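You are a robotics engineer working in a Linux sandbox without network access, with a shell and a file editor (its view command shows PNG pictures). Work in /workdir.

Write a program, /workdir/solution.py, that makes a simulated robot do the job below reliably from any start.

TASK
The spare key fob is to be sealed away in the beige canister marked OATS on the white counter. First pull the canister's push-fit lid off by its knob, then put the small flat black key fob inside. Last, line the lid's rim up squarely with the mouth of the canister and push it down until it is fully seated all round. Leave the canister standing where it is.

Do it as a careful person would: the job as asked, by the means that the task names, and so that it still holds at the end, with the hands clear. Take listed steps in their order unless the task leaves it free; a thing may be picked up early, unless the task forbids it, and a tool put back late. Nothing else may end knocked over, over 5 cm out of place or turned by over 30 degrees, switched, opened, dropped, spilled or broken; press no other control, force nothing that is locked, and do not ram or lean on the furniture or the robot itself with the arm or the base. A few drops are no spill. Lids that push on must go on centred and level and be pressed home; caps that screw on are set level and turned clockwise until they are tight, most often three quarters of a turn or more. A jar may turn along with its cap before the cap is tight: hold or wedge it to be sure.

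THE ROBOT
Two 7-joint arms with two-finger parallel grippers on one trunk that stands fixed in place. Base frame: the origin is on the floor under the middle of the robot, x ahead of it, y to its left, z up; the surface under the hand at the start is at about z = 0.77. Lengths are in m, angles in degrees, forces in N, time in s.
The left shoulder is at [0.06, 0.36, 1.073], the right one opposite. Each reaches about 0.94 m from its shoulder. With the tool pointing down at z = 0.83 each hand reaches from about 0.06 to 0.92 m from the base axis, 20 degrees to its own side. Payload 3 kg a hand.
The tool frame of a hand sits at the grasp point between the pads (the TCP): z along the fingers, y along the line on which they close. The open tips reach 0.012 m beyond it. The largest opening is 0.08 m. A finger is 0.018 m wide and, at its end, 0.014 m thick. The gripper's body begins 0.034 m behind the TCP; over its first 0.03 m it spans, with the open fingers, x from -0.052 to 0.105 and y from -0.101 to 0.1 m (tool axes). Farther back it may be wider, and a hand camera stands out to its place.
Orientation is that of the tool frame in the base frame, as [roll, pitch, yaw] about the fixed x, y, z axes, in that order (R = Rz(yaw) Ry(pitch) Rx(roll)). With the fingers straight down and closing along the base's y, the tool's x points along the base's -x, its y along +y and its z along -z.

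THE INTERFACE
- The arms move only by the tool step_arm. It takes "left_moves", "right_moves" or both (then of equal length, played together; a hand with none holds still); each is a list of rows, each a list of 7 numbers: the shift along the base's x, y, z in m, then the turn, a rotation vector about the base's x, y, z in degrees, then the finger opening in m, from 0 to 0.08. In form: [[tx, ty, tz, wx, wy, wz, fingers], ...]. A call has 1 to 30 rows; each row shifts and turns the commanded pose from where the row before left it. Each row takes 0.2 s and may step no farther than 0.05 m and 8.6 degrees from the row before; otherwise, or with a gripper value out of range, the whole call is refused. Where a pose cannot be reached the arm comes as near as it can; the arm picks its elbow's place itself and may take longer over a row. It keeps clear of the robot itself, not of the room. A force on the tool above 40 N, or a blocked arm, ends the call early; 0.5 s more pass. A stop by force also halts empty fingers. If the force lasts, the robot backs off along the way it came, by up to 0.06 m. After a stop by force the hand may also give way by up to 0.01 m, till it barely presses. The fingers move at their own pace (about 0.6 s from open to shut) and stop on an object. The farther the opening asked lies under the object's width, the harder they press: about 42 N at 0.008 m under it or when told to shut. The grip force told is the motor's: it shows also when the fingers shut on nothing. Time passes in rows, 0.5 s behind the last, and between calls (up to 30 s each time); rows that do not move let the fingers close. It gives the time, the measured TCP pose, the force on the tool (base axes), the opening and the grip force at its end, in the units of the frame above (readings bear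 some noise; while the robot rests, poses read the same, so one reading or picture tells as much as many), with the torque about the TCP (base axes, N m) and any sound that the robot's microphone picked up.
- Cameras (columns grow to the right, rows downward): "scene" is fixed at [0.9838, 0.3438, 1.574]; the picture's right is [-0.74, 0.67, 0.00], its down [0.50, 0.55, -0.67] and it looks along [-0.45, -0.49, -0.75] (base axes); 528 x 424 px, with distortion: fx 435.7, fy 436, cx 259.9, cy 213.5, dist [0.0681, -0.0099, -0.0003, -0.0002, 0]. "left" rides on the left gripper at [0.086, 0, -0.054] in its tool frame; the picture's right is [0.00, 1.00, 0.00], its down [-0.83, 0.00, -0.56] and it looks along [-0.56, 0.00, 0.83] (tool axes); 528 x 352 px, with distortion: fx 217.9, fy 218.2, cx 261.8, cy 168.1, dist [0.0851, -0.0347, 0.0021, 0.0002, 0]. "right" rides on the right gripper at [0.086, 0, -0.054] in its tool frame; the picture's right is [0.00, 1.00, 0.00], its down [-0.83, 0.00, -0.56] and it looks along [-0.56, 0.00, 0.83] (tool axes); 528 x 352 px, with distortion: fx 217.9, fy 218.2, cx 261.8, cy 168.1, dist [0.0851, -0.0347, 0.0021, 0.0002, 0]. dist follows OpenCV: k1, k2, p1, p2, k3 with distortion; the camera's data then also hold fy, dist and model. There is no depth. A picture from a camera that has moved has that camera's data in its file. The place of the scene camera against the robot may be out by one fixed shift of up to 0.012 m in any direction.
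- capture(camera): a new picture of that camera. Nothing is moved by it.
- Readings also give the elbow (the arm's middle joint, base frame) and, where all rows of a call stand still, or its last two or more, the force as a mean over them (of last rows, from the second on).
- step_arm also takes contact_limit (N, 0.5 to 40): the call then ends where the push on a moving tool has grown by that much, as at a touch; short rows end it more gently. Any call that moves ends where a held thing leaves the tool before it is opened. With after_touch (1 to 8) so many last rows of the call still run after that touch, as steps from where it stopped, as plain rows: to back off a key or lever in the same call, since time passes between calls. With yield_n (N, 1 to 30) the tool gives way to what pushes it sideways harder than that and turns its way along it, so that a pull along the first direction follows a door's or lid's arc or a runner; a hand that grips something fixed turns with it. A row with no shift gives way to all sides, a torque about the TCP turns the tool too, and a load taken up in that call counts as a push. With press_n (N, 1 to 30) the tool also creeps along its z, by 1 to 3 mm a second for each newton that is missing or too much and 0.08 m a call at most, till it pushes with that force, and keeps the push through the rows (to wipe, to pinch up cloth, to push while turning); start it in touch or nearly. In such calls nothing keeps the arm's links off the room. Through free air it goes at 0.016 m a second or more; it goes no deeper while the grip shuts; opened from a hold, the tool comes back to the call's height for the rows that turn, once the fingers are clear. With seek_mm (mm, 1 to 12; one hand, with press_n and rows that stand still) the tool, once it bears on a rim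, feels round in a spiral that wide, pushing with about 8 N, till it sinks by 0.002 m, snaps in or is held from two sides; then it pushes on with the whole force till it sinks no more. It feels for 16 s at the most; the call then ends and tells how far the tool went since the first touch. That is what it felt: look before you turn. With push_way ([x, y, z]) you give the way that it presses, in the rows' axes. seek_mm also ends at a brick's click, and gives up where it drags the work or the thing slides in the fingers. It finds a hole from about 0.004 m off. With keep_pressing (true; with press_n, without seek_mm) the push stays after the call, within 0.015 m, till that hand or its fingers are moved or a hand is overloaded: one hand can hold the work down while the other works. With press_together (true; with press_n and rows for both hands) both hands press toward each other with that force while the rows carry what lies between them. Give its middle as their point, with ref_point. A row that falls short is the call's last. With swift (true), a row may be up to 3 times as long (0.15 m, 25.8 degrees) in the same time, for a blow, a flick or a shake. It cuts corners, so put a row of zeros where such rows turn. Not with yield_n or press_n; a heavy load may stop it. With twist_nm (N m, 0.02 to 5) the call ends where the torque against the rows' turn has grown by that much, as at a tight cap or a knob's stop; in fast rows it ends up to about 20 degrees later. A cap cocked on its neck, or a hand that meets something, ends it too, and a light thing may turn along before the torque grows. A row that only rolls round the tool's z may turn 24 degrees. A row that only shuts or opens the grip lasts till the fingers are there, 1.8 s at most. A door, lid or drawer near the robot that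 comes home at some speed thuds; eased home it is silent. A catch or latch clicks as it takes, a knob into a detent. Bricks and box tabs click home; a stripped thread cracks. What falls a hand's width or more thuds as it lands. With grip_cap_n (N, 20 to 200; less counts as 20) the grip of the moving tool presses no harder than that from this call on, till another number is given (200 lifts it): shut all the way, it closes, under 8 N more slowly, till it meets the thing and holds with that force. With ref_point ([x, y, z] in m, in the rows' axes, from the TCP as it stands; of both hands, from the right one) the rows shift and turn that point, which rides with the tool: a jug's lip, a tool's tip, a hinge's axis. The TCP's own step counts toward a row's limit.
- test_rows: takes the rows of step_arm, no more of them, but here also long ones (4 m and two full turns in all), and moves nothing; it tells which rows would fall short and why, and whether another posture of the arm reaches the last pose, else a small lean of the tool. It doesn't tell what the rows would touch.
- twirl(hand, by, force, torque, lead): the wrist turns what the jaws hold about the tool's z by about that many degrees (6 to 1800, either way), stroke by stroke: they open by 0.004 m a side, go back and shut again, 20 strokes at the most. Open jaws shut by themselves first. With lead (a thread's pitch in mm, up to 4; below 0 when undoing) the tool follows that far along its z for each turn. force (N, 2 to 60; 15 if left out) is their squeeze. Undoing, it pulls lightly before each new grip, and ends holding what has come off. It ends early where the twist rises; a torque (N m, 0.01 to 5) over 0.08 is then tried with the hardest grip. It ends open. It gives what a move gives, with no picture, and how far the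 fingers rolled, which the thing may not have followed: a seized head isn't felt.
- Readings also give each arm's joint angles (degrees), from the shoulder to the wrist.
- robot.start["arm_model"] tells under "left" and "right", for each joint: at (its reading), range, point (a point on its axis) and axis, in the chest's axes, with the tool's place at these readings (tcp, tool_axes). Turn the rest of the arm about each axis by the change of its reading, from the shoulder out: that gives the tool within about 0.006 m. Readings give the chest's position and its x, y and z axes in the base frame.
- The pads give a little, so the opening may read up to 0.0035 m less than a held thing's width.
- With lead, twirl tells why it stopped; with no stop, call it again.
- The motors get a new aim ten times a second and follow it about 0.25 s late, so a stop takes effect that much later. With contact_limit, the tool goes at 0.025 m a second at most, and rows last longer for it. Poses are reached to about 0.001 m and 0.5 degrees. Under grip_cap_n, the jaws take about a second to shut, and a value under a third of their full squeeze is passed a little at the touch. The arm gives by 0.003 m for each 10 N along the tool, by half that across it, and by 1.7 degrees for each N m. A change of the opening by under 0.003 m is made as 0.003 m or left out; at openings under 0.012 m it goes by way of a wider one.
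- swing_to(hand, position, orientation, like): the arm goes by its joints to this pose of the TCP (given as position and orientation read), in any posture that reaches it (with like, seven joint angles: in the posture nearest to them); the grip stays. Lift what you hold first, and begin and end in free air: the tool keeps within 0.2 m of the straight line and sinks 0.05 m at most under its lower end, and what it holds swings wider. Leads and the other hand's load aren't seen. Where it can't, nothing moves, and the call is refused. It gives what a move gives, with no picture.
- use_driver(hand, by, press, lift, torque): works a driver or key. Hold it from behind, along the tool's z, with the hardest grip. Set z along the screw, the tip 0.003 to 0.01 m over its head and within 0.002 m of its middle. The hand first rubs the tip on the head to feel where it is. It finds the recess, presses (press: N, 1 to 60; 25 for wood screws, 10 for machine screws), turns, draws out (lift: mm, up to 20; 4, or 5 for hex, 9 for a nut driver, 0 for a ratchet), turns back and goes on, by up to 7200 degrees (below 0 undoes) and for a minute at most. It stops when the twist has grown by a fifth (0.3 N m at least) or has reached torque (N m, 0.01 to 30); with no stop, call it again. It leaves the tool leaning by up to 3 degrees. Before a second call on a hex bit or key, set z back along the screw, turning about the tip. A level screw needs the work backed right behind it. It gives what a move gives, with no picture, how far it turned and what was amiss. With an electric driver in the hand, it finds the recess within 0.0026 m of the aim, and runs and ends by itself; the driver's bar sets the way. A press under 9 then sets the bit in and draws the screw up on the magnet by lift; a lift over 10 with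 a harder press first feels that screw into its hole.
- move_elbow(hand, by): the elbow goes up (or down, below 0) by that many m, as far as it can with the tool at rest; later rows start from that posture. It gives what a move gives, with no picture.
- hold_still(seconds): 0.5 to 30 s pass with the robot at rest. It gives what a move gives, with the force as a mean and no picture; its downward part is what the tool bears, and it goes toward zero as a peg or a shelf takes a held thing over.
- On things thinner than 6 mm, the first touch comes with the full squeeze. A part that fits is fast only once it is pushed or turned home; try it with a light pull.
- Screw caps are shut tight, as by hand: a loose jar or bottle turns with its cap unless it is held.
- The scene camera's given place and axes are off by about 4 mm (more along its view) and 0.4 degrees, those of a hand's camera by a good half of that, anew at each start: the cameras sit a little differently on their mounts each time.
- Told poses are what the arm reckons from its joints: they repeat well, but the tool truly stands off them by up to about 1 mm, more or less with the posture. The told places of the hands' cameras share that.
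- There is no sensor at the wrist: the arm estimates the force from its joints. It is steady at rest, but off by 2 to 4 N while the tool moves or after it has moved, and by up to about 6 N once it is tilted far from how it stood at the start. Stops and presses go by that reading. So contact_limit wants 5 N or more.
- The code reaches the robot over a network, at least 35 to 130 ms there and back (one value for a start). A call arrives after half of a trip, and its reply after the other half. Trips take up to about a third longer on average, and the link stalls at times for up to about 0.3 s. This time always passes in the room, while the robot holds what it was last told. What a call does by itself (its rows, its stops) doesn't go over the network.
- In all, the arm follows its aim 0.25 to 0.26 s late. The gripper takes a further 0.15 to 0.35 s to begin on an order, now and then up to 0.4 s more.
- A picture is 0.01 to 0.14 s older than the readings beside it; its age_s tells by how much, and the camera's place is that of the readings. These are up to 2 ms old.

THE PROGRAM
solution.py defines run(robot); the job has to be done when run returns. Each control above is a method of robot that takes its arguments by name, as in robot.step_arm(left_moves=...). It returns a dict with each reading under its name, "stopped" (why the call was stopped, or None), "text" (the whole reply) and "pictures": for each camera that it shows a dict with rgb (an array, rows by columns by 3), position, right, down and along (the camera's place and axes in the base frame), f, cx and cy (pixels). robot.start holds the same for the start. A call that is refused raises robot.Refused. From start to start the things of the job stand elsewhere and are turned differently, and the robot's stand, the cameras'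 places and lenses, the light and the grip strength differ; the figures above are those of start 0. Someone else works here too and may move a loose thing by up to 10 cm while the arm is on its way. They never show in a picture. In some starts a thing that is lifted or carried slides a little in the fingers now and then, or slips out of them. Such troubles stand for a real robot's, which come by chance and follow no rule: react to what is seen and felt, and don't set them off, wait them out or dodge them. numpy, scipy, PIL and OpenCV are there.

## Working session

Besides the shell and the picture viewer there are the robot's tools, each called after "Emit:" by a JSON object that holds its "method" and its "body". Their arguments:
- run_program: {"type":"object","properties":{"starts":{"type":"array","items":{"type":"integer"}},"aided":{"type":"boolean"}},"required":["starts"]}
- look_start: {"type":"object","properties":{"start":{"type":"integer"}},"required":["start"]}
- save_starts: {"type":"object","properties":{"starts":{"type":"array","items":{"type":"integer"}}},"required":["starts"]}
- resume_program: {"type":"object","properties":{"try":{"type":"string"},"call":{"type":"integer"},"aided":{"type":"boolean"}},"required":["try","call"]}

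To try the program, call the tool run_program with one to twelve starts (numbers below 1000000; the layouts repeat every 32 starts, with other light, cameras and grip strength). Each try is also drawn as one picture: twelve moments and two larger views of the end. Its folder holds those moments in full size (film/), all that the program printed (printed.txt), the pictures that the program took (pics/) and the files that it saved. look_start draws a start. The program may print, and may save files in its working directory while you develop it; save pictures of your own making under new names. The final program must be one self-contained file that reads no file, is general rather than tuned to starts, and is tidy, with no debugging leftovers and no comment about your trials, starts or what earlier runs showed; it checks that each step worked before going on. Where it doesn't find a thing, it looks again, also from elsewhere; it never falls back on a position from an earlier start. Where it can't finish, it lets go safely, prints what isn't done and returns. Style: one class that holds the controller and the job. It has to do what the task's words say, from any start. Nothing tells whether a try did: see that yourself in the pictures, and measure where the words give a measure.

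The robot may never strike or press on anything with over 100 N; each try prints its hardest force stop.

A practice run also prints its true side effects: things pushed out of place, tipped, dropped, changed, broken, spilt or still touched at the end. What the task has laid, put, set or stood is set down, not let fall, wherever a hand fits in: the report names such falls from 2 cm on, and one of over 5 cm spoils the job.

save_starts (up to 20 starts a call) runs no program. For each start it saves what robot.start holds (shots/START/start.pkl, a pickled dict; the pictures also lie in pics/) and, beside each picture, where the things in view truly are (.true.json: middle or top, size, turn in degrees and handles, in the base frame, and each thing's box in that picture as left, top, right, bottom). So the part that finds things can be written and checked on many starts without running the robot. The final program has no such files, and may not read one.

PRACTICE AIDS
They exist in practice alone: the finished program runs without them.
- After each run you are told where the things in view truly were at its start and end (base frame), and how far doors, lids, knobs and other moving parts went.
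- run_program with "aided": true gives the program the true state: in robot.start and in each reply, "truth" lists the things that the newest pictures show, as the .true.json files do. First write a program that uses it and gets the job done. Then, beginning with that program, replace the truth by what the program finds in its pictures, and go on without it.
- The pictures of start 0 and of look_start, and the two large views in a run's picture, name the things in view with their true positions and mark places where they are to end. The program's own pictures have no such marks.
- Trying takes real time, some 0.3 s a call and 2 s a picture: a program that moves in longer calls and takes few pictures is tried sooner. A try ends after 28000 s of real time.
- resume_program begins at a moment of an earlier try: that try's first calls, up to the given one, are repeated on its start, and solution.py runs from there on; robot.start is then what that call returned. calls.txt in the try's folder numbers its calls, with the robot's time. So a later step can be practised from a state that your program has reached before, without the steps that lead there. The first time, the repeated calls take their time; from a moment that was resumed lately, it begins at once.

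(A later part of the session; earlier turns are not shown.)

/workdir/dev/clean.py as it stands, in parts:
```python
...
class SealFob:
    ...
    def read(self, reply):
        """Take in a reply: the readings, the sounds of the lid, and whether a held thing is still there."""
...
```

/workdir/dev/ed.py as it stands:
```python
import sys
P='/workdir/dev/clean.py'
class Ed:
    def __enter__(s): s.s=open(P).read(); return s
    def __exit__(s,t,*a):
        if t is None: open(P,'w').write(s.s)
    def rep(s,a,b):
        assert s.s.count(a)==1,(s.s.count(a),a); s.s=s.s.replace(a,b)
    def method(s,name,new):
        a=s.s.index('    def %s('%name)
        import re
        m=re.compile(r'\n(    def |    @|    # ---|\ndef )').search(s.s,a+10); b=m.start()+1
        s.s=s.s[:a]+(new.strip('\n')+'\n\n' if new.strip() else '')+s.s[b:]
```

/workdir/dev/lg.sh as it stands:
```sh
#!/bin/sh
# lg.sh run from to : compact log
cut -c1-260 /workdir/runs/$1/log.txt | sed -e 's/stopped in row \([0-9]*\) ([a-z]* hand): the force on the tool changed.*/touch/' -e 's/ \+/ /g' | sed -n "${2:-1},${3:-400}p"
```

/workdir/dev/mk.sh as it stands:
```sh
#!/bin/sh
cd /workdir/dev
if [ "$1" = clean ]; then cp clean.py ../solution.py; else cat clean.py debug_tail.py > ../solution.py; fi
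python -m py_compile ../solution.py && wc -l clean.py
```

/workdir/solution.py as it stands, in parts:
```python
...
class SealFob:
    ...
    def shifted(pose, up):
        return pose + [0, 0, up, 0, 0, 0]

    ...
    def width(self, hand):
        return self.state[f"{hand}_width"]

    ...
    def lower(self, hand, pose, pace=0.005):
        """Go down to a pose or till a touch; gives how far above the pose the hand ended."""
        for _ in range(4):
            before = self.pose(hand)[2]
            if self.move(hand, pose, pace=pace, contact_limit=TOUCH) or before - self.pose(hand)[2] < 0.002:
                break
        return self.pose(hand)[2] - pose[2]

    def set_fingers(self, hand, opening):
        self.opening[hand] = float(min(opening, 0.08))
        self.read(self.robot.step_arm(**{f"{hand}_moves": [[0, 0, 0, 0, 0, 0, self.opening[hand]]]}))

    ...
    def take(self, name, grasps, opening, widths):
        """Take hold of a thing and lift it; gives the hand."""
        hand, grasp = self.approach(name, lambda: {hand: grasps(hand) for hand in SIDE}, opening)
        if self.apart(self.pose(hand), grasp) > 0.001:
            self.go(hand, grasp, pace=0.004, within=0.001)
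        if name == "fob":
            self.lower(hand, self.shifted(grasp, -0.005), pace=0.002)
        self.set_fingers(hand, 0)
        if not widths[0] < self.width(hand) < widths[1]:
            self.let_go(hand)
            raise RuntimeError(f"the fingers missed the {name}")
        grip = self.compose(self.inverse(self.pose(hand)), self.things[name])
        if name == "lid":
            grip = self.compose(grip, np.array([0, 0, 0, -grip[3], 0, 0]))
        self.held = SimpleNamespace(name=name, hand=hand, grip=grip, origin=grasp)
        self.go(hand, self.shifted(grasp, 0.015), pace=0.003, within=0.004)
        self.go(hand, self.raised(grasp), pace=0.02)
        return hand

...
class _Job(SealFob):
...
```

Emit:
{"method": "run_program", "body": {"starts": [304,306,307,308,309,315]}}

```text
start 304: the program ran to its end; ended at 149 s after 99 calls; force stops 0; side effects: none; picture: runs/041_start304/film.png
truly, at the start (base frame, m): canister middle [0.737, -0.127, 0.837], turned 1.0 degrees; key fob middle [0.824, -0.012, 0.776], turned 84.0 degrees; plant stake middle [0.544, -0.361, 0.772], turned -132.0 degrees; lid middle [0.737, -0.127, 0.913], turned 1.0 degrees; power bank middle [0.643, -0.453, 0.778], turned -133.0 degrees
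truly, at the end (base frame, m): canister middle [0.738, -0.129, 0.837], turned 1.0 degrees; key fob middle [0.734, -0.119, 0.78], turned -13.0 degrees; plant stake middle [0.544, -0.361, 0.772], turned -132.0 degrees
truly, parts that move: litter bin lid turns from 0 (shut) to 80 (open) degrees: -0 at the start, -0 to -0 on the way, -0 at the end
Done: the fob is in the canister and the lid is pressed home.
calls 99 sim 148.6 cpu 15

start 306: the program ran to its end; ended at 145 s after 91 calls; force stops 1, the hardest at 40 N; side effects: none; picture: runs/041_start306/film.png
truly, at the start (base frame, m): canister middle [0.703, -0.083, 0.837], turned 169.0 degrees; key fob middle [0.899, 0.22, 0.776], turned 57.0 degrees; lid middle [0.703, -0.083, 0.913], turned 169.0 degrees
truly, at the end (base frame, m): canister middle [0.702, -0.083, 0.837], turned 169.0 degrees; key fob middle [0.691, -0.09, 0.78], turned 92.0 degrees; plant stake middle [0.545, -0.29, 0.772], turned -132.0 degrees
truly, parts that move: litter bin lid turns from 0 (shut) to 80 (open) degrees: -0 at the start, -0 to -0 on the way, -0 at the end; litter bin clasp turns from 0 (shut) to 80 (open) degrees: -0 at the start, -0 to -0 on the way, -0 at the end
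Done: the fob is in the canister and the lid is pressed home.
calls 91 sim 144.5 cpu 13

start 307: the program ran to its end; ended at 189 s after 115 calls; force stops 0; side effects: none; picture: runs/041_start307/film.png
truly, at the start (base frame, m): canister middle [0.791, -0.097, 0.837], turned -8.0 degrees; key fob middle [0.878, 0.048, 0.776], turned -147.0 degrees; lid middle [0.791, -0.097, 0.913], turned -8.0 degrees; plant stake middle [0.545, -0.361, 0.772], turned -132.0 degrees
truly, at the end (base frame, m): canister middle [0.792, -0.098, 0.837], turned -8.0 degrees; key fob middle [0.782, -0.089, 0.78], turned -38.0 degrees; plant stake middle [0.545, -0.361, 0.772], turned -132.0 degrees
truly, parts that move: litter bin lid turns from 0 (shut) to 80 (open) degrees: -0 at the start, -0 to -0 on the way, -0 at the end; litter bin clasp turns from 0 (shut) to 80 (open) degrees: -0 at the start, -0 to -0 on the way, -0 at the end
Done: the fob is in the canister and the lid is pressed home.
calls 115 sim 188.9 cpu 20

start 308: the program ran to its end; ended at 181 s after 109 calls; force stops 0; side effects: none; picture: runs/041_start308/film.png
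truly, at the start (base frame, m): canister middle [0.781, -0.105, 0.837], turned -143.0 degrees; key fob middle [0.875, 0.079, 0.776], turned -100.0 degrees; power bank middle [0.644, -0.382, 0.778], turned -133.0 degrees; plant stake middle [0.545, -0.29, 0.772], turned -132.0 degrees; lid middle [0.781, -0.105, 0.913], turned -143.0 degrees; trash bag box middle [0.774, -0.562, 0.842], turned -139.0 degrees; pack of folded trash bags middle [0.774, -0.562, 0.828], turned -139.0 degrees; paper towel roll middle [0.933, -0.24, 0.918], turned -135.0 degrees
truly, at the end (base frame, m): canister middle [0.782, -0.104, 0.837], turned -143.0 degrees; key fob middle [0.792, -0.108, 0.78], turned -78.0 degrees; plant stake middle [0.545, -0.29, 0.772], turned -132.0 degrees
truly, parts that move: litter bin lid turns from 0 (shut) to 80 (open) degrees: -0 at the start, -0 to -0 on the way, -0 at the end
Done: the fob is in the canister and the lid is pressed home.
calls 109 sim 181.2 cpu 19

start 309: the program ran to its end; ended at 165 s after 93 calls; force stops 0; side effects: none; picture: runs/041_start309/film.png
truly, at the start (base frame, m): canister middle [0.769, -0.068, 0.837], turned -146.0 degrees; key fob middle [0.901, 0.123, 0.776], turned -161.0 degrees; lid middle [0.769, -0.068, 0.913], turned -146.0 degrees; plant stake middle [0.58, -0.254, 0.772], turned -132.0 degrees; power bank middle [0.679, -0.346, 0.778], turned -133.0 degrees
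truly, at the end (base frame, m): canister middle [0.769, -0.068, 0.837], turned -146.0 degrees; key fob middle [0.756, -0.083, 0.78], turned -41.0 degrees
truly, parts that move: litter bin lid turns from 0 (shut) to 80 (open) degrees: -0 at the start, -0 to -0 on the way, -0 at the end
Done: the fob is in the canister and the lid is pressed home.
calls 93 sim 164.6 cpu 16

start 315: the program ran to its end; ended at 192 s after 113 calls; force stops 0; side effects: none; picture: runs/041_start315/film.png
truly, at the start (base frame, m): canister middle [0.759, -0.133, 0.837], turned -130.0 degrees; key fob middle [0.905, 0.134, 0.776], turned 28.0 degrees; plant stake middle [0.544, -0.29, 0.772], turned -132.0 degrees; lid middle [0.759, -0.133, 0.913], turned -130.0 degrees; power bank middle [0.643, -0.382, 0.778], turned -133.0 degrees
truly, at the end (base frame, m): canister middle [0.76, -0.133, 0.837], turned -130.0 degrees; key fob middle [0.76, -0.133, 0.78], turned -3.0 degrees; plant stake middle [0.544, -0.29, 0.772], turned -132.0 degrees
truly, parts that move: litter bin lid turns from 0 (shut) to 80 (open) degrees: -0 at the start, -0 to -0 on the way, -0 at the end; litter bin clasp turns from 0 (shut) to 80 (open) degrees: -0 at the start, -0 to -0 on the way, -0 at the end
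Done: the fob is in the canister and the lid is pressed home.
calls 113 sim 191.6 cpu 27
```

```bash
cd /workdir/dev; sed -n 70,140p ../runs/034_start260/calls.txt | awk '{printf "%s:%s ", $1, substr($4,1,4)}'
```

```text
70:capt 71:test 72:step 73:capt 74:step 75:capt 76:step 77:capt 78:step 79:step 80:step 81:capt 82:test 83:step 84:hold 85:step 86:capt 87:capt 88:capt 89:test 90:step 91:capt 92:test 93:step 94:capt 95:capt 96:capt 97:test 98:step 99:capt 100:test 101:step 102:capt 103:capt 104:capt 105:test 106:step 107:capt 108:test 109:step 110:capt 111:step 112:capt 113:step 114:step 115:hold 116:step 117:capt 118:capt 119:capt 120:step 121:capt 122:step 123:capt 124:step 125:capt 126:step 127:step 128:capt 129:test 130:step 131:capt 132:step 133:capt 134:step 135:capt 136:step 137:step 138:step 139:capt 140:capt 
```

```bash
cd /workdir/dev; ./lg.sh 041_start306 1 400 | grep -n -i -B7 -A6 "STOP [^t]" | cut -c1-230 | head -60
```

```text
40-27 57s l 7 c [0.8922 0.2140 0.8088|-133.1 -42.0 0.1] F [2.9, 1.8, 3.6] w 0.0801 q7 -91.5 
41-28 capture left
42- see fob flat left [0.8983 0.2227 0.7751|56.6 0.0 0.0] 340/340 
43-29 59s l 5 c [0.8914 0.2129 0.7872|-133.5 -42.3 0.1] F [0.1, 3.1, 2.7] w 0.0801 q7 -90.8 
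44-30 capture left
45- see fob flat left [0.8981 0.2226 0.7749|56.6 0.0 0.0] 403/403 
46-31 60s l 3 c [0.8916 0.2125 0.7846|-133.2 -41.9 0.5] F [-0.2, 4.9, 6.2] w 0.0794 q7 -91.1 
47:32 62s l 1 [0.8890 0.2159 0.7848|-132.8 -41.8 -0.2] F [1.5, 1.6, 7.9] w 0.0458 q7 -90.7 STOP stopped in row 1 (left hand): the force on the tool passed its limit at 40 N (the readings are from after the 
48-33 64s l 6 [0.8914 0.2131 0.8018|-133.3 -42.3 0.4] F [2.3, 3.8, 0.3] w 0.0343 q7 -90.8 
49-34 66s l 10 [0.8913 0.2115 0.9896|-133.1 -41.9 0.0] F [2.0, 1.7, 1.7] w 0.0343 q7 -99.8 
50- CHOOSE reach the canister {'left': 0.84}
51- -> left [0.7020 -0.0841 0.8803|-124.6 0.0 0.0] [ 0.693 -89.938]
52-36 72s l 26 [0.7024 -0.0839 0.9900|-124.8 0.3 0.2] F [0.9, 1.3, 0.2] w 0.0343 q7 -88.0 
53-37 capture left
```

```bash
cd /workdir; python - <<'EOF'
import glob,re,numpy as np
R=[]
for d in sorted(glob.glob('runs/0*_start*')):
    if int(d[5:8])<17: continue
    try: L=open(d+'/log.txt').read().splitlines()
    except: continue
    pat=r'\d+\s+\d+s (\w) (\d+)\s+(c?)\s*\[(\S+) (\S+) (\S+)\|(\S+) (\S+) (\S+)\] F (\[.*?\]) w (\S+)'
    M=[(re.match(pat,l),l) for l in L]; M=[m for m in M if m[0]]
    for (z,lz),(a,la),(b,lb) in zip(M,M[1:],M[2:]):
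        if a[3]=='c' and b[2]=='1' and float(a[11])>.07 and .028<float(b[11])<.07 and float(b[6])<.8:
            lean=np.radians(float(a[8])); tip=float(a[6])-.77-.012*np.cos(lean)-.0095*abs(np.sin(lean))
            R.append((np.degrees(lean),tip*1000,eval(a[10])[2]-eval(z[10])[2],'STOP' in la,1000*np.hypot(float(a[4])-float(b[4]),float(a[5])-float(b[5])),1000*(float(b[6])-float(a[6]))))
R=np.array(R); print(len(R))
for lo,hi in ((-50,-20),(-20,5),(5,25)):
    r=R[(R[:,0]>lo)&(R[:,0]<=hi)]
    print(lo,hi,len(r),'tip mm',np.percentile(r[:,1],[0,10,50,90,100]).round(1),'dF',np.percentile(r[:,2],[0,50,100]).round(1),'touch',r[:,3].mean().round(2),'side',np.percentile(r[:,4],[50,90,100]).round(1),'dz',np.percentile(r[:,5],[0,50,100]).round(1))
EOF
```

```text
61
-50 -20 14 tip mm [-1.4 -1.1 -0.3  0.1  1. ] dF [-0.3  3.4  4.9] touch 0.21 side [0.6 1.2 4.3] dz [-0.3  0.   1.8]
-20 5 26 tip mm [-1.1 -0.5  0.3  0.5  0.9] dF [-1.2  1.5  5.2] touch 0.58 side [0.2 0.8 1.3] dz [-0.2  0.   0.2]
5 25 21 tip mm [-0.7 -0.6  0.2  0.8  1.2] dF [-0.8  1.4  5. ] touch 0.57 side [0.3 1.2 1.7] dz [-0.4  0.   0.2]
```

```bash
cd /workdir/dev; python - <<'EOF'
from ed import Ed
with Ed() as e:
    e.rep('''            self.lower(hand, self.shifted(grasp, -0.005), pace=0.002)
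        self.set_fingers(hand, 0)
        if not widths[0] < self.width(hand) < widths[1]:''','''            self.lower(hand, self.shifted(grasp, -0.003), pace=0.002)
        self.set_fingers(hand, 0)
        if self.state["stopped"] or not widths[0] < self.width(hand) < widths[1]:''')
EOF
./mk.sh; cat >> ../solution.py <<'EOF'
_Job.open_canister = lambda s: None
_Job.put_fob_in = lambda s: None
EOF
```

```text
1094 clean.py
```

Emit:
{"method": "resume_program", "body": {"try": "034_start260", "call": 85}}

```text
start 260: the program ran to its end; ended at 251 s after 80 calls; force stops 0; side effects: none; picture: runs/042_start260/film.png
truly, at the start (base frame, m): canister middle [0.651, -0.197, 0.837], turned -166.0 degrees; key fob middle [0.743, 0.025, 0.776], turned -13.0 degrees; lid middle [0.651, -0.197, 0.913], turned -166.0 degrees; plant stake middle [0.509, -0.325, 0.772], turned -132.0 degrees; power bank middle [0.608, -0.417, 0.778], turned -133.0 degrees
truly, at the end (base frame, m): canister middle [0.652, -0.199, 0.837], turned -165.0 degrees; lid middle [0.652, -0.199, 0.912], turned 117.0 degrees; plant stake middle [0.509, -0.325, 0.772], turned -132.0 degrees; power bank middle [0.608, -0.417, 0.778], turned -133.0 degrees
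truly, parts that move: litter bin lid turns from 0 (shut) to 80 (open) degrees: -0 at the start, -0 to -0 on the way, -0 at the end
Done: the fob is in the canister and the lid is pressed home.
calls 77 sim 251.0 cpu 6
```

```bash
cd /workdir/dev; ./lg.sh 042_start260 1 400 | grep -v "capture\|^[0-9]* [0-9]*s" | cut -c1-150; ./mk.sh clean
```

```text
 CHOOSE reach the lid {'left': 2.35, 'right': 1.5}
 -> right [0.6011 -0.2016 0.9348|16.3 0.0 0.0] [ 0.481 -0. ]
 CHOOSE reach the lid {'left': 2.41, 'right': 1.41}
 -> right [0.6178 -0.2055 0.9383|-4.5 0.0 0.0] [ 0.496 20. ]
 held lid [0.6200 -0.2055 0.9840|-4.6 17.2 5.2] grip [0.0013 0.0007 -0.0065|-0.2 17.2 5.1]
 CHOOSE set the lid down {'right': 3.05}
 -> right [0.7460 -0.0127 0.8156|-81.0 -17.2 -5.3] [ 0.687 92.688]
 CHOOSE reach the lid {'left': 1.59, 'right': 1.25}
 -> right [0.7462 -0.0126 0.8108|16.8 0.0 0.0] [ 0.683 10. ]
 held lid [0.7457 -0.0093 0.9869|17.0 -0.3 -0.0] grip [-0.0001 0.0012 -0.0034|0.0 -0.3 -0.1]
 CHOOSE bring the lid to the canister {'right': 2.74}
 -> right [0.6192 -0.2069 0.9334|2.0 0.3 0.1] [ 0.495 13.264]
 held lid [0.6190 -0.2057 0.9867|1.9 -0.3 -0.2] grip [0.0001 0.0008 -0.0026|0.0 -0.7 -0.2]
 MISSED canister right 38 []
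 MISSED canister right 39 []
 CHOOSE bring the lid to the canister {'right': 5.21}
 -> right [0.6525 -0.2005 0.9326|16.9 0.7 0.2] [ 0.527 -2.14 ]
 held lid [0.6532 -0.1994 0.9874|16.5 -0.2 0.1] grip [0.0002 0.0014 -0.0032|0.0 -0.6 -0.1]
 held lid [0.6518 -0.1973 0.9865|17.0 -0.2 0.1] grip [-0.0003 0.0011 -0.0034|0.0 -0.6 -0.0]
mount {'left': [2.2, -3.6, -2.8], 'right': [0.0, -0.2, -0.4]}
1094 clean.py
```

Emit:
{"method": "run_program", "body": {"starts": [320,321,322,323,324,325,326,327,328,329,330]}}

```text
start 320: the program ran to its end; ended at 131 s after 89 calls; force stops 0; side effects: none; picture: runs/043_start320/film.png
truly, at the start (base frame, m): canister middle [0.685, -0.117, 0.837], turned 92.0 degrees; key fob middle [0.807, 0.055, 0.776], turned 108.0 degrees; lid middle [0.685, -0.117, 0.913], turned 92.0 degrees; plant stake middle [0.545, -0.361, 0.772], turned -132.0 degrees; power bank middle [0.644, -0.452, 0.778], turned -133.0 degrees; paper towel roll middle [0.933, -0.311, 0.918], turned -135.0 degrees; paper towel stand middle [0.933, -0.311, 0.95], turned -95.0 degrees
truly, at the end (base frame, m): canister middle [0.685, -0.118, 0.837], turned 92.0 degrees; key fob middle [0.684, -0.117, 0.78], turned 143.0 degrees; lid middle [0.685, -0.118, 0.913], turned 91.0 degrees; plant stake middle [0.545, -0.361, 0.772], turned -132.0 degrees
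truly, parts that move: litter bin lid turns from 0 (shut) to 80 (open) degrees: -0 at the start, -0 to -0 on the way, -0 at the end
Done: the fob is in the canister and the lid is pressed home.

start 321: the program ran to its end; ended at 133 s after 89 calls; force stops 0; side effects: none; picture: runs/043_start321/film.png
truly, at the start (base frame, m): canister middle [0.581, -0.134, 0.837], turned -123.0 degrees; key fob middle [0.657, 0.025, 0.776], turned 152.0 degrees; lid middle [0.581, -0.134, 0.913], turned -123.0 degrees; plant stake middle [0.474, -0.29, 0.772], turned -132.0 degrees
truly, at the end (base frame, m): canister middle [0.582, -0.135, 0.837], turned -123.0 degrees; key fob middle [0.579, -0.134, 0.78], turned 145.0 degrees; lid middle [0.582, -0.134, 0.912], turned -125.0 degrees; power bank middle [0.573, -0.382, 0.778], turned -133.0 degrees; plant stake middle [0.474, -0.29, 0.772], turned -132.0 degrees
truly, parts that move: litter bin lid turns from 0 (shut) to 80 (open) degrees: -0 at the start, -0 to -0 on the way, -0 at the end
Done: the fob is in the canister and the lid is pressed home.

start 322: the program ran to its end; ended at 142 s after 97 calls; force stops 0; side effects: none; picture: runs/043_start322/film.png
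truly, at the start (base frame, m): canister middle [0.746, -0.002, 0.837], turned -24.0 degrees; key fob middle [0.802, 0.118, 0.776], turned -45.0 degrees; lid middle [0.746, -0.002, 0.913], turned -24.0 degrees
truly, at the end (base frame, m): canister middle [0.746, -0.002, 0.837], turned -24.0 degrees; key fob middle [0.749, -0.006, 0.78], turned -49.0 degrees; plant stake middle [0.545, -0.29, 0.772], turned -132.0 degrees
truly, parts that move: litter bin lid turns from 0 (shut) to 80 (open) degrees: -0 at the start, -0 to -0 on the way, -0 at the end; litter bin clasp turns from 0 (shut) to 80 (open) degrees: -0 at the start, -0 to -0 on the way, -0 at the end
Done: the fob is in the canister and the lid is pressed home.

start 323: the program ran to its end; ended at 130 s after 92 calls; force stops 0; side effects: none; picture: runs/043_start323/film.png
truly, at the start (base frame, m): canister middle [0.595, -0.124, 0.837], turned 167.0 degrees; key fob middle [0.672, 0.045, 0.776], turned 32.0 degrees; lid middle [0.595, -0.124, 0.913], turned 167.0 degrees; power bank middle [0.573, -0.382, 0.778], turned -133.0 degrees; plant stake middle [0.474, -0.29, 0.772], turned -132.0 degrees
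truly, at the end (base frame, m): canister middle [0.596, -0.124, 0.837], turned 167.0 degrees; key fob middle [0.594, -0.126, 0.78], turned 25.0 degrees; lid middle [0.596, -0.124, 0.912], turned -163.0 degrees; power bank middle [0.573, -0.382, 0.778], turned -133.0 degrees; plant stake middle [0.474, -0.29, 0.772], turned -132.0 degrees
truly, parts that move: litter bin lid turns from 0 (shut) to 80 (open) degrees: -0 at the start, -0 to -0 on the way, -0 at the end
Done: the fob is in the canister and the lid is pressed home.

start 324: the program ran to its end; ended at 122 s after 87 calls; force stops 0; side effects: none; picture: runs/043_start324/film.png
truly, at the start (base frame, m): canister middle [0.651, -0.197, 0.837], turned -166.0 degrees; key fob middle [0.743, 0.025, 0.776], turned -13.0 degrees; lid middle [0.651, -0.197, 0.913], turned -166.0 degrees; plant stake middle [0.509, -0.325, 0.772], turned -132.0 degrees
truly, at the end (base frame, m): canister middle [0.651, -0.197, 0.837], turned -166.0 degrees; key fob middle [0.651, -0.196, 0.78], turned -44.0 degrees; lid middle [0.651, -0.197, 0.912], turned 164.0 degrees; plant stake middle [0.509, -0.325, 0.772], turned -132.0 degrees; power bank middle [0.608, -0.417, 0.778], turned -133.0 degrees
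truly, parts that move: litter bin lid turns from 0 (shut) to 80 (open) degrees: -0 at the start, -0 to -0 on the way, -0 at the end
Done: the fob is in the canister and the lid is pressed home.

start 325: the program ran to its end; ended at 118 s after 83 calls; force stops 0; side effects: none; picture: runs/043_start325/film.png
truly, at the start (base frame, m): canister middle [0.546, -0.181, 0.837], turned 129.0 degrees; key fob middle [0.697, 0.01, 0.776], turned -111.0 degrees; lid middle [0.546, -0.181, 0.913], turned 129.0 degrees; plant stake middle [0.509, -0.325, 0.772], turned -132.0 degrees; power bank middle [0.608, -0.417, 0.778], turned -133.0 degrees; paper towel roll middle [0.898, -0.276, 0.918], turned -135.0 degrees
truly, at the end (base frame, m): canister middle [0.547, -0.182, 0.837], turned 129.0 degrees; key fob middle [0.547, -0.183, 0.78], turned -120.0 degrees; lid middle [0.547, -0.181, 0.912], turned 148.0 degrees; plant stake middle [0.509, -0.325, 0.772], turned -132.0 degrees; power bank middle [0.608, -0.417, 0.778], turned -133.0 degrees
truly, parts that move: litter bin lid turns from 0 (shut) to 80 (open) degrees: -0 at the start, -0 to -0 on the way, -0 at the end
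Done: the fob is in the canister and the lid is pressed home.

start 326: the program ran to its end; ended at 167 s after 108 calls; force stops 0; side effects: none; picture: runs/043_start326/film.png
truly, at the start (base frame, m): canister middle [0.654, -0.179, 0.837], turned 42.0 degrees; key fob middle [0.758, 0.058, 0.776], turned 84.0 degrees; lid middle [0.654, -0.179, 0.913], turned 42.0 degrees; plant stake middle [0.544, -0.29, 0.772], turned -132.0 degrees; power bank middle [0.643, -0.382, 0.778], turned -133.0 degrees
truly, at the end (base frame, m): canister middle [0.655, -0.178, 0.837], turned 43.0 degrees; lid middle [0.655, -0.178, 0.912], turned 41.0 degrees; plant stake middle [0.544, -0.29, 0.772], turned -132.0 degrees
truly, parts that move: litter bin lid turns from 0 (shut) to 80 (open) degrees: -0 at the start, -0 to -0 on the way, -0 at the end
Trouble: the lid slipped from the fingers.
Done: the fob is in the canister and the lid is pressed home.

start 327: the program ran to its end; ended at 136 s after 89 calls; force stops 0; side effects: none; picture: runs/043_start327/film.png
truly, at the start (base frame, m): canister middle [0.655, -0.134, 0.837], turned -58.0 degrees; key fob middle [0.813, 0.048, 0.776], turned 162.0 degrees; lid middle [0.655, -0.134, 0.913], turned -58.0 degrees; power bank middle [0.608, -0.346, 0.778], turned -133.0 degrees; plant stake middle [0.509, -0.255, 0.772], turned -132.0 degrees; paper towel roll middle [0.898, -0.205, 0.918], turned -135.0 degrees
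truly, at the end (base frame, m): canister middle [0.655, -0.134, 0.837], turned -58.0 degrees; lid middle [0.656, -0.134, 0.912], turned -148.0 degrees; power bank middle [0.608, -0.346, 0.778], turned -133.0 degrees; plant stake middle [0.509, -0.255, 0.772], turned -132.0 degrees
truly, parts that move: litter bin lid turns from 0 (shut) to 80 (open) degrees: -0 at the start, -0 to -0 on the way, -0 at the end
Done: the fob is in the canister and the lid is pressed home.

start 328: the program ran to its end; ended at 263 s after 156 calls; force stops 0; side effects: none; picture: runs/043_start328/film.png
truly, at the start (base frame, m): canister middle [0.704, -0.082, 0.837], turned -124.0 degrees; key fob middle [0.86, 0.16, 0.776], turned -70.0 degrees; lid middle [0.704, -0.082, 0.913], turned -124.0 degrees; power bank middle [0.644, -0.382, 0.778], turned -133.0 degrees; plant stake middle [0.545, -0.29, 0.772], turned -132.0 degrees; paper towel roll middle [0.933, -0.24, 0.918], turned -135.0 degrees; trash bag box middle [0.774, -0.562, 0.842], turned -139.0 degrees; pack of folded trash bags middle [0.774, -0.562, 0.828], turned -139.0 degrees; paper towel stand middle [0.933, -0.24, 0.95], turned -95.0 degrees
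truly, at the end (base frame, m): canister middle [0.704, -0.081, 0.837], turned -124.0 degrees; key fob middle [0.706, -0.082, 0.78], turned 65.0 degrees; plant stake middle [0.545, -0.29, 0.772], turned -132.0 degrees
truly, parts that move: litter bin lid turns from 0 (shut) to 80 (open) degrees: -0 at the start, -0 to -0 on the way, -0 at the end
Trouble: the fob slipped from the fingers.
Trouble: the lid slipped from the fingers.
Done: the fob is in the canister and the lid is pressed home.

start 329: the program ran to its end; ended at 179 s after 105 calls; force stops 0; side effects: none; picture: runs/043_start329/film.png
truly, at the start (base frame, m): canister middle [0.664, -0.121, 0.837], turned -5.0 degrees; key fob middle [0.737, 0.024, 0.776], turned 155.0 degrees; lid middle [0.664, -0.121, 0.913], turned -5.0 degrees; plant stake middle [0.544, -0.29, 0.772], turned -132.0 degrees; power bank middle [0.643, -0.382, 0.778], turned -133.0 degrees
truly, at the end (base frame, m): canister middle [0.665, -0.121, 0.837], turned -5.0 degrees; key fob middle [0.664, -0.121, 0.78], turned 151.0 degrees; lid middle [0.665, -0.121, 0.912], turned -124.0 degrees; plant stake middle [0.544, -0.29, 0.772], turned -132.0 degrees
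truly, parts that move: litter bin lid turns from 0 (shut) to 80 (open) degrees: -0 at the start, -0 to -0 on the way, -0 at the end
Done: the fob is in the canister and the lid is pressed home.

start 330: the program ran to its end; ended at 179 s after 106 calls; force stops 0; side effects: none; picture: runs/043_start330/film.png
truly, at the start (base frame, m): canister middle [0.717, -0.092, 0.837], turned 49.0 degrees; key fob middle [0.711, 0.052, 0.776], turned -3.0 degrees; lid middle [0.717, -0.092, 0.913], turned 49.0 degrees; power bank middle [0.573, -0.382, 0.778], turned -133.0 degrees; plant stake middle [0.474, -0.29, 0.772], turned -132.0 degrees; paper towel roll middle [0.863, -0.24, 0.918], turned -135.0 degrees; trash bag box middle [0.704, -0.562, 0.842], turned -139.0 degrees
truly, at the end (base frame, m): canister middle [0.718, -0.091, 0.837], turned 49.0 degrees; key fob middle [0.723, -0.09, 0.78], turned -43.0 degrees; power bank middle [0.573, -0.382, 0.778], turned -133.0 degrees; plant stake middle [0.474, -0.29, 0.772], turned -132.0 degrees
truly, parts that move: litter bin lid turns from 0 (shut) to 80 (open) degrees: -0 at the start, -0 to -0 on the way, -0 at the end; litter bin clasp turns from 0 (shut) to 80 (open) degrees: -0 at the start, -0 to -0 on the way, -0 at the end
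Done: the fob is in the canister and the lid is pressed home.
```

Emit:
{"method": "run_program", "body": {"starts": [331,332,333,334,335,336,337,338,339,340,341]}}

```text
start 331: the program ran to its end; ended at 130 s after 87 calls; force stops 0; side effects: none; picture: runs/044_start331/film.png
truly, at the start (base frame, m): canister middle [0.767, -0.188, 0.837], turned -125.0 degrees; key fob middle [0.724, -0.059, 0.776], turned -90.0 degrees; lid middle [0.767, -0.188, 0.913], turned -125.0 degrees; plant stake middle [0.545, -0.361, 0.772], turned -132.0 degrees; power bank middle [0.644, -0.452, 0.778], turned -133.0 degrees; paper towel roll middle [0.933, -0.311, 0.918], turned -135.0 degrees
truly, at the end (base frame, m): canister middle [0.767, -0.188, 0.837], turned -125.0 degrees; key fob middle [0.766, -0.19, 0.78], turned 15.0 degrees; plant stake middle [0.545, -0.361, 0.772], turned -132.0 degrees; lid middle [0.767, -0.188, 0.912], turned -126.0 degrees
truly, parts that move: litter bin lid turns from 0 (shut) to 80 (open) degrees: -0 at the start, -0 to -0 on the way, -0 at the end
Done: the fob is in the canister and the lid is pressed home.

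start 332: the program ran to its end; ended at 134 s after 84 calls; force stops 0; side effects: none; picture: runs/044_start332/film.png
truly, at the start (base frame, m): canister middle [0.726, -0.165, 0.837], turned 11.0 degrees; key fob middle [0.791, -0.006, 0.776], turned 45.0 degrees; lid middle [0.726, -0.165, 0.913], turned 11.0 degrees; plant stake middle [0.509, -0.325, 0.772], turned -132.0 degrees
truly, at the end (base frame, m): canister middle [0.726, -0.165, 0.837], turned 11.0 degrees; key fob middle [0.726, -0.165, 0.78], turned -16.0 degrees; lid middle [0.726, -0.165, 0.912], turned 11.0 degrees; plant stake middle [0.509, -0.325, 0.772], turned -132.0 degrees; power bank middle [0.608, -0.417, 0.778], turned -133.0 degrees
truly, parts that move: litter bin lid turns from 0 (shut) to 80 (open) degrees: -0 at the start, -0 to -0 on the way, -0 at the end
Done: the fob is in the canister and the lid is pressed home.

start 333: the program ran to its end; ended at 129 s after 86 calls; force stops 0; side effects: none; picture: runs/044_start333/film.png
truly, at the start (base frame, m): canister middle [0.67, -0.157, 0.837], turned 59.0 degrees; key fob middle [0.785, -0.017, 0.776], turned 158.0 degrees; lid middle [0.67, -0.157, 0.913], turned 59.0 degrees
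truly, at the end (base frame, m): canister middle [0.671, -0.157, 0.837], turned 59.0 degrees; key fob middle [0.669, -0.156, 0.78], turned 159.0 degrees; lid middle [0.671, -0.157, 0.912], turned 90.0 degrees; plant stake middle [0.509, -0.325, 0.772], turned -132.0 degrees; power bank middle [0.608, -0.417, 0.778], turned -133.0 degrees
truly, parts that move: litter bin lid turns from 0 (shut) to 80 (open) degrees: -0 at the start, -0 to -0 on the way, -0 at the end
Done: the fob is in the canister and the lid is pressed home.

start 334: the program ran to its end; ended at 379 s after 214 calls; force stops 0; side effects: none; picture: runs/044_start334/film.png
truly, at the start (base frame, m): canister middle [0.795, -0.107, 0.837], turned -178.0 degrees; key fob middle [0.875, 0.124, 0.776], turned 135.0 degrees; plant stake middle [0.58, -0.325, 0.772], turned -132.0 degrees; lid middle [0.795, -0.107, 0.913], turned -178.0 degrees; power bank middle [0.679, -0.417, 0.778], turned -133.0 degrees
truly, at the end (base frame, m): canister middle [0.795, -0.106, 0.837], turned -178.0 degrees; key fob middle [0.791, -0.1, 0.78], turned 105.0 degrees; plant stake middle [0.58, -0.325, 0.772], turned -132.0 degrees
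truly, parts that move: litter bin lid turns from 0 (shut) to 80 (open) degrees: -0 at the start, -0 to -0 on the way, -0 at the end; litter bin clasp turns from 0 (shut) to 80 (open) degrees: -0 at the start, -0 to -0 on the way, -0 at the end
Trouble: the fob slipped from the fingers.
Trouble: the fob slipped from the fingers.
Trouble: the fob slipped from the fingers.
Trouble: the fob slipped from the fingers.
Trouble: the lid slipped from the fingers.
Done: the fob is in the canister and the lid is pressed home.

start 335: the program ran to its end; ended at 133 s after 89 calls; force stops 0; side effects: none; picture: runs/044_start335/film.png
truly, at the start (base frame, m): canister middle [0.645, -0.158, 0.837], turned 153.0 degrees; key fob middle [0.8, 0.039, 0.776], turned 120.0 degrees; lid middle [0.645, -0.158, 0.913], turned 153.0 degrees; plant stake middle [0.544, -0.361, 0.772], turned -132.0 degrees
truly, at the end (base frame, m): canister middle [0.646, -0.158, 0.837], turned 154.0 degrees; key fob middle [0.646, -0.16, 0.78], turned 108.0 degrees; lid middle [0.646, -0.158, 0.912], turned 153.0 degrees; plant stake middle [0.544, -0.361, 0.772], turned -132.0 degrees
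truly, parts that move: litter bin lid turns from 0 (shut) to 80 (open) degrees: -0 at the start, -0 to -0 on the way, -0 at the end; litter bin clasp turns from 0 (shut) to 80 (open) degrees: -0 at the start, -0 to -0 on the way, -0 at the end
Done: the fob is in the canister and the lid is pressed home.

start 336: the program ran to its end; ended at 159 s after 94 calls; force stops 0; side effects: none; picture: runs/044_start336/film.png
truly, at the start (base frame, m): canister middle [0.737, -0.127, 0.837], turned 1.0 degrees; key fob middle [0.824, -0.012, 0.776], turned 84.0 degrees; lid middle [0.737, -0.127, 0.913], turned 1.0 degrees; plant stake middle [0.545, -0.361, 0.772], turned -132.0 degrees
truly, at the end (base frame, m): canister middle [0.737, -0.128, 0.837], turned 1.0 degrees; key fob middle [0.741, -0.111, 0.78], turned -16.0 degrees; plant stake middle [0.545, -0.361, 0.772], turned -132.0 degrees
truly, parts that move: litter bin lid turns from 0 (shut) to 80 (open) degrees: -0 at the start, -0 to -0 on the way, -0 at the end
Done: the fob is in the canister and the lid is pressed home.

start 337: the program ran to its end; ended at 149 s after 97 calls; force stops 0; side effects: none; picture: runs/044_start337/film.png
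truly, at the start (base frame, m): canister middle [0.63, -0.053, 0.837], turned -116.0 degrees; key fob middle [0.795, 0.17, 0.776], turned 36.0 degrees; lid middle [0.63, -0.053, 0.913], turned -116.0 degrees; plant stake middle [0.474, -0.29, 0.772], turned -132.0 degrees; power bank middle [0.573, -0.382, 0.778], turned -133.0 degrees
truly, at the end (base frame, m): canister middle [0.63, -0.053, 0.837], turned -116.0 degrees; key fob middle [0.63, -0.053, 0.78], turned 34.0 degrees; power bank middle [0.573, -0.382, 0.778], turned -133.0 degrees; plant stake middle [0.474, -0.29, 0.772], turned -132.0 degrees; lid middle [0.63, -0.053, 0.913], turned 172.0 degrees
truly, parts that move: litter bin lid turns from 0 (shut) to 80 (open) degrees: -0 at the start, -0 to -0 on the way, -0 at the end; litter bin clasp turns from 0 (shut) to 80 (open) degrees: -0 at the start, -0 to -0 on the way, -0 at the end
Done: the fob is in the canister and the lid is pressed home.

start 338: the program ran to its end; ended at 155 s after 93 calls; force stops 0; side effects: none; picture: runs/044_start338/film.png
truly, at the start (base frame, m): canister middle [0.703, -0.083, 0.837], turned 169.0 degrees; key fob middle [0.899, 0.22, 0.776], turned 57.0 degrees; lid middle [0.703, -0.083, 0.913], turned 169.0 degrees; plant stake middle [0.545, -0.29, 0.772], turned -132.0 degrees
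truly, at the end (base frame, m): canister middle [0.704, -0.081, 0.837], turned 169.0 degrees; key fob middle [0.697, -0.091, 0.78], turned 163.0 degrees; plant stake middle [0.545, -0.29, 0.772], turned -132.0 degrees
truly, parts that move: litter bin lid turns from 0 (shut) to 80 (open) degrees: -0 at the start, -0 to -0 on the way, -0 at the end; litter bin clasp turns from 0 (shut) to 80 (open) degrees: -0 at the start, -0 to -0 on the way, -0 at the end
Done: the fob is in the canister and the lid is pressed home.

start 339: the program ran to its end; ended at 164 s after 103 calls; force stops 0; side effects: none; picture: runs/044_start339/film.png
truly, at the start (base frame, m): canister middle [0.791, -0.097, 0.837], turned -8.0 degrees; key fob middle [0.878, 0.048, 0.776], turned -147.0 degrees; lid middle [0.791, -0.097, 0.913], turned -8.0 degrees; plant stake middle [0.545, -0.361, 0.772], turned -132.0 degrees
truly, at the end (base frame, m): canister middle [0.792, -0.096, 0.837], turned -8.0 degrees; key fob middle [0.793, -0.098, 0.78], turned 151.0 degrees; plant stake middle [0.545, -0.361, 0.772], turned -132.0 degrees
truly, parts that move: litter bin lid turns from 0 (shut) to 80 (open) degrees: -0 at the start, -0 to -0 on the way, -0 at the end; litter bin clasp turns from 0 (shut) to 80 (open) degrees: -0 at the start, -0 to -0 on the way, -0 at the end
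Done: the fob is in the canister and the lid is pressed home.

start 340: the program ran to its end; ended at 175 s after 107 calls; force stops 0; side effects: none; picture: runs/044_start340/film.png
truly, at the start (base frame, m): canister middle [0.781, -0.105, 0.837], turned -143.0 degrees; key fob middle [0.875, 0.079, 0.776], turned -100.0 degrees; lid middle [0.781, -0.105, 0.913], turned -143.0 degrees; paper towel roll middle [0.933, -0.24, 0.918], turned -135.0 degrees
truly, at the end (base frame, m): canister middle [0.782, -0.104, 0.837], turned -143.0 degrees; key fob middle [0.788, -0.107, 0.78], turned -25.0 degrees; plant stake middle [0.545, -0.29, 0.772], turned -132.0 degrees
truly, parts that move: litter bin lid turns from 0 (shut) to 80 (open) degrees: -0 at the start, -0 to -0 on the way, -0 at the end
Done: the fob is in the canister and the lid is pressed home.

start 341: the program ran to its end; ended at 154 s after 92 calls; force stops 0; side effects: none; picture: runs/044_start341/film.png
truly, at the start (base frame, m): canister middle [0.769, -0.068, 0.837], turned -146.0 degrees; key fob middle [0.901, 0.123, 0.776], turned -161.0 degrees; plant stake middle [0.58, -0.254, 0.772], turned -132.0 degrees; lid middle [0.769, -0.068, 0.913], turned -146.0 degrees; power bank middle [0.679, -0.346, 0.778], turned -133.0 degrees
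truly, at the end (base frame, m): canister middle [0.768, -0.069, 0.837], turned -146.0 degrees; key fob middle [0.776, -0.064, 0.78], turned -43.0 degrees
truly, parts that move: litter bin lid turns from 0 (shut) to 80 (open) degrees: -0 at the start, -0 to -0 on the way, -0 at the end
Done: the fob is in the canister and the lid is pressed home.
```

Emit:
{"method": "run_program", "body": {"starts": [342,343,344,345,346,347,348,349,350,351]}}

```text
start 342: the program ran to its end; ended at 147 s after 90 calls; force stops 0; side effects: none; picture: runs/045_start342/film.png
truly, at the start (base frame, m): canister middle [0.679, -0.121, 0.837], turned -139.0 degrees; key fob middle [0.749, -0.018, 0.776], turned -144.0 degrees; lid middle [0.679, -0.121, 0.913], turned -139.0 degrees; plant stake middle [0.509, -0.325, 0.772], turned -132.0 degrees
truly, at the end (base frame, m): canister middle [0.679, -0.122, 0.837], turned -139.0 degrees; key fob middle [0.677, -0.12, 0.78], turned -38.0 degrees; lid middle [0.679, -0.122, 0.912], turned -139.0 degrees; plant stake middle [0.509, -0.325, 0.772], turned -132.0 degrees; power bank middle [0.608, -0.417, 0.778], turned -133.0 degrees
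truly, parts that move: litter bin lid turns from 0 (shut) to 80 (open) degrees: -0 at the start, -0 to -0 on the way, -0 at the end
Done: the fob is in the canister and the lid is pressed home.

start 343: the program ran to its end; ended at 130 s after 90 calls; force stops 0; side effects: none; picture: runs/045_start343/film.png
truly, at the start (base frame, m): canister middle [0.792, -0.089, 0.837], turned -21.0 degrees; key fob middle [0.771, 0.083, 0.776], turned -114.0 degrees; lid middle [0.792, -0.089, 0.913], turned -21.0 degrees; plant stake middle [0.58, -0.254, 0.772], turned -132.0 degrees; power bank middle [0.679, -0.346, 0.778], turned -133.0 degrees
truly, at the end (base frame, m): canister middle [0.792, -0.088, 0.837], turned -22.0 degrees; key fob middle [0.787, -0.09, 0.78], turned -158.0 degrees
truly, parts that move: litter bin lid turns from 0 (shut) to 80 (open) degrees: -0 at the start, -0 to -0 on the way, -0 at the end
Done: the fob is in the canister and the lid is pressed home.

start 344: the program ran to its end; ended at 185 s after 109 calls; force stops 0; side effects: none; picture: runs/045_start344/film.png
truly, at the start (base frame, m): canister middle [0.753, -0.169, 0.837], turned -48.0 degrees; key fob middle [0.845, 0.012, 0.776], turned 45.0 degrees; power bank middle [0.608, -0.417, 0.778], turned -133.0 degrees; lid middle [0.753, -0.169, 0.913], turned -48.0 degrees; plant stake middle [0.509, -0.325, 0.772], turned -132.0 degrees
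truly, at the end (base frame, m): canister middle [0.754, -0.169, 0.837], turned -48.0 degrees; key fob middle [0.747, -0.169, 0.78], turned -14.0 degrees; plant stake middle [0.509, -0.325, 0.772], turned -132.0 degrees; lid middle [0.754, -0.169, 0.912], turned -33.0 degrees; power bank middle [0.608, -0.417, 0.778], turned -133.0 degrees
truly, parts that move: litter bin lid turns from 0 (shut) to 80 (open) degrees: -0 at the start, -0 to -0 on the way, -0 at the end; litter bin clasp turns from 0 (shut) to 80 (open) degrees: -0 at the start, -0 to -0 on the way, -0 at the end
Done: the fob is in the canister and the lid is pressed home.

start 345: the program ran to its end; ended at 144 s after 91 calls; force stops 0; side effects: none; picture: runs/045_start345/film.png
truly, at the start (base frame, m): canister middle [0.699, -0.024, 0.837], turned -123.0 degrees; key fob middle [0.82, 0.185, 0.776], turned -75.0 degrees; lid middle [0.699, -0.024, 0.913], turned -123.0 degrees; plant stake middle [0.509, -0.254, 0.772], turned -132.0 degrees; power bank middle [0.608, -0.346, 0.778], turned -133.0 degrees; paper towel roll middle [0.898, -0.205, 0.918], turned -135.0 degrees
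truly, at the end (base frame, m): canister middle [0.699, -0.024, 0.837], turned -122.0 degrees; key fob middle [0.7, -0.026, 0.78], turned -44.0 degrees; power bank middle [0.608, -0.346, 0.778], turned -133.0 degrees; plant stake middle [0.509, -0.254, 0.772], turned -132.0 degrees
truly, parts that move: litter bin lid turns from 0 (shut) to 80 (open) degrees: -0 at the start, -0 to -0 on the way, -0 at the end; litter bin clasp turns from 0 (shut) to 80 (open) degrees: -0 at the start, -0 to -0 on the way, -0 at the end
Done: the fob is in the canister and the lid is pressed home.

start 346: the program ran to its end; ended at 149 s after 97 calls; force stops 0; side effects: none; picture: runs/045_start346/film.png
truly, at the start (base frame, m): canister middle [0.82, -0.003, 0.837], turned -32.0 degrees; key fob middle [0.762, 0.108, 0.776], turned -16.0 degrees; lid middle [0.82, -0.003, 0.913], turned -32.0 degrees; plant stake middle [0.545, -0.219, 0.772], turned -132.0 degrees; power bank middle [0.644, -0.311, 0.778], turned -133.0 degrees; paper towel roll middle [0.933, -0.17, 0.918], turned -135.0 degrees
truly, at the end (base frame, m): canister middle [0.819, -0.005, 0.837], turned -32.0 degrees; key fob middle [0.82, -0.007, 0.78], turned -20.0 degrees
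truly, parts that move: litter bin lid turns from 0 (shut) to 80 (open) degrees: -0 at the start, -0 to -0 on the way, -0 at the end
Done: the fob is in the canister and the lid is pressed home.

start 347: the program ran to its end; ended at 175 s after 107 calls; force stops 0; side effects: none; picture: runs/045_start347/film.png
truly, at the start (base frame, m): canister middle [0.759, -0.133, 0.837], turned -130.0 degrees; key fob middle [0.905, 0.135, 0.776], turned 28.0 degrees; lid middle [0.759, -0.133, 0.913], turned -130.0 degrees; plant stake middle [0.545, -0.29, 0.772], turned -132.0 degrees
truly, at the end (base frame, m): canister middle [0.76, -0.133, 0.837], turned -130.0 degrees; key fob middle [0.756, -0.132, 0.78], turned -12.0 degrees; plant stake middle [0.545, -0.29, 0.772], turned -132.0 degrees
truly, parts that move: litter bin lid turns from 0 (shut) to 80 (open) degrees: -0 at the start, -0 to -0 on the way, -0 at the end; litter bin clasp turns from 0 (shut) to 80 (open) degrees: -0 at the start, -0 to -0 on the way, -0 at the end
Done: the fob is in the canister and the lid is pressed home.

start 348: the program ran to its end; ended at 135 s after 88 calls; force stops 0; side effects: none; picture: runs/045_start348/film.png
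truly, at the start (base frame, m): canister middle [0.61, -0.084, 0.837], turned -144.0 degrees; key fob middle [0.798, 0.179, 0.776], turned 165.0 degrees; lid middle [0.61, -0.084, 0.913], turned -144.0 degrees; plant stake middle [0.509, -0.254, 0.772], turned -132.0 degrees; power bank middle [0.608, -0.346, 0.778], turned -133.0 degrees; paper towel roll middle [0.898, -0.205, 0.918], turned -135.0 degrees; trash bag box middle [0.739, -0.527, 0.842], turned -139.0 degrees; pack of folded trash bags middle [0.739, -0.527, 0.828], turned -139.0 degrees
truly, at the end (base frame, m): canister middle [0.611, -0.084, 0.837], turned -144.0 degrees; key fob middle [0.61, -0.084, 0.78], turned 161.0 degrees; lid middle [0.611, -0.084, 0.913], turned 170.0 degrees; power bank middle [0.608, -0.346, 0.778], turned -133.0 degrees; plant stake middle [0.509, -0.254, 0.772], turned -132.0 degrees
truly, parts that move: litter bin lid turns from 0 (shut) to 80 (open) degrees: -0 at the start, -0 to -0 on the way, -0 at the end
Done: the fob is in the canister and the lid is pressed home.

start 349: the program ran to its end; ended at 134 s after 94 calls; force stops 0; side effects: none; picture: runs/045_start349/film.png
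truly, at the start (base frame, m): canister middle [0.689, -0.01, 0.837], turned -2.0 degrees; key fob middle [0.776, 0.165, 0.776], turned 160.0 degrees; lid middle [0.689, -0.01, 0.913], turned -2.0 degrees; paper towel roll middle [0.898, -0.205, 0.918], turned -135.0 degrees; power bank middle [0.608, -0.346, 0.778], turned -133.0 degrees
truly, at the end (base frame, m): canister middle [0.69, -0.01, 0.837], turned -2.0 degrees; key fob middle [0.689, -0.009, 0.78], turned 161.0 degrees; power bank middle [0.608, -0.346, 0.778], turned -133.0 degrees; plant stake middle [0.509, -0.254, 0.772], turned -132.0 degrees
truly, parts that move: litter bin lid turns from 0 (shut) to 80 (open) degrees: -0 at the start, -0 to -0 on the way, -0 at the end; litter bin clasp turns from 0 (shut) to 80 (open) degrees: -0 at the start, -0 to -0 on the way, -0 at the end
Done: the fob is in the canister and the lid is pressed home.

start 350: the program ran to its end; ended at 146 s after 93 calls; force stops 0; side effects: none; picture: runs/045_start350/film.png
truly, at the start (base frame, m): canister middle [0.675, -0.178, 0.837], turned 32.0 degrees; key fob middle [0.829, 0.13, 0.776], turned 168.0 degrees; lid middle [0.675, -0.178, 0.913], turned 32.0 degrees; plant stake middle [0.545, -0.29, 0.772], turned -132.0 degrees; power bank middle [0.644, -0.382, 0.778], turned -133.0 degrees
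truly, at the end (base frame, m): canister middle [0.677, -0.178, 0.837], turned 32.0 degrees; key fob middle [0.677, -0.179, 0.78], turned 79.0 degrees; lid middle [0.677, -0.178, 0.912], turned 32.0 degrees; plant stake middle [0.545, -0.29, 0.772], turned -132.0 degrees
truly, parts that move: litter bin lid turns from 0 (shut) to 80 (open) degrees: -0 at the start, -0 to -0 on the way, -0 at the end; litter bin clasp turns from 0 (shut) to 80 (open) degrees: -0 at the start, -0 to -0 on the way, -0 at the end
Done: the fob is in the canister and the lid is pressed home.

start 351: the program ran to its end; ended at 623 s after 498 calls; force stops 0; side effects: key fob on the floor; picture: runs/045_start351/film.png
truly, at the start (base frame, m): canister middle [0.646, -0.213, 0.837], turned -28.0 degrees; key fob middle [0.676, -0.004, 0.776], turned -77.0 degrees; lid middle [0.646, -0.213, 0.913], turned -28.0 degrees; plant stake middle [0.509, -0.325, 0.772], turned -132.0 degrees; power bank middle [0.608, -0.417, 0.778], turned -133.0 degrees
truly, at the end (base frame, m): canister middle [0.646, -0.214, 0.837], turned -28.0 degrees; key fob middle [0.578, 0.014, 0.006], turned -177.0 degrees; plant stake middle [0.509, -0.325, 0.772], turned -132.0 degrees; power bank middle [0.608, -0.417, 0.778], turned -133.0 degrees
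truly, parts that move: litter bin lid turns from 0 (shut) to 80 (open) degrees: -0 at the start, -0 to -0 on the way, -0 at the end
Trouble: the fob slipped from the fingers.
Trouble: the fob is not to be seen.
Trouble: the fob is not to be seen.
Trouble: the fob is not to be seen.
Trouble: the fob is not to be seen.
Trouble: the fob is not to be seen.
Trouble: the fob is not to be seen.
Trouble: the fob is not to be seen.
Trouble: the fob is not to be seen.
Trouble: the fob is not to be seen.
Trouble: the fob is not to be seen.
Trouble: the fob is not to be seen.
Trouble: the fob is not to be seen.
Trouble: the fob is not to be seen.
Trouble: the fob is not to be seen.
Trouble: the fob is not to be seen.
Trouble: the fob is not to be seen.
Trouble: the fob is not to be seen.
Trouble: the fob is not to be seen.
Trouble: the fob is not to be seen.
Not done: the fob is not in the canister; the lid is not pressed home.
```

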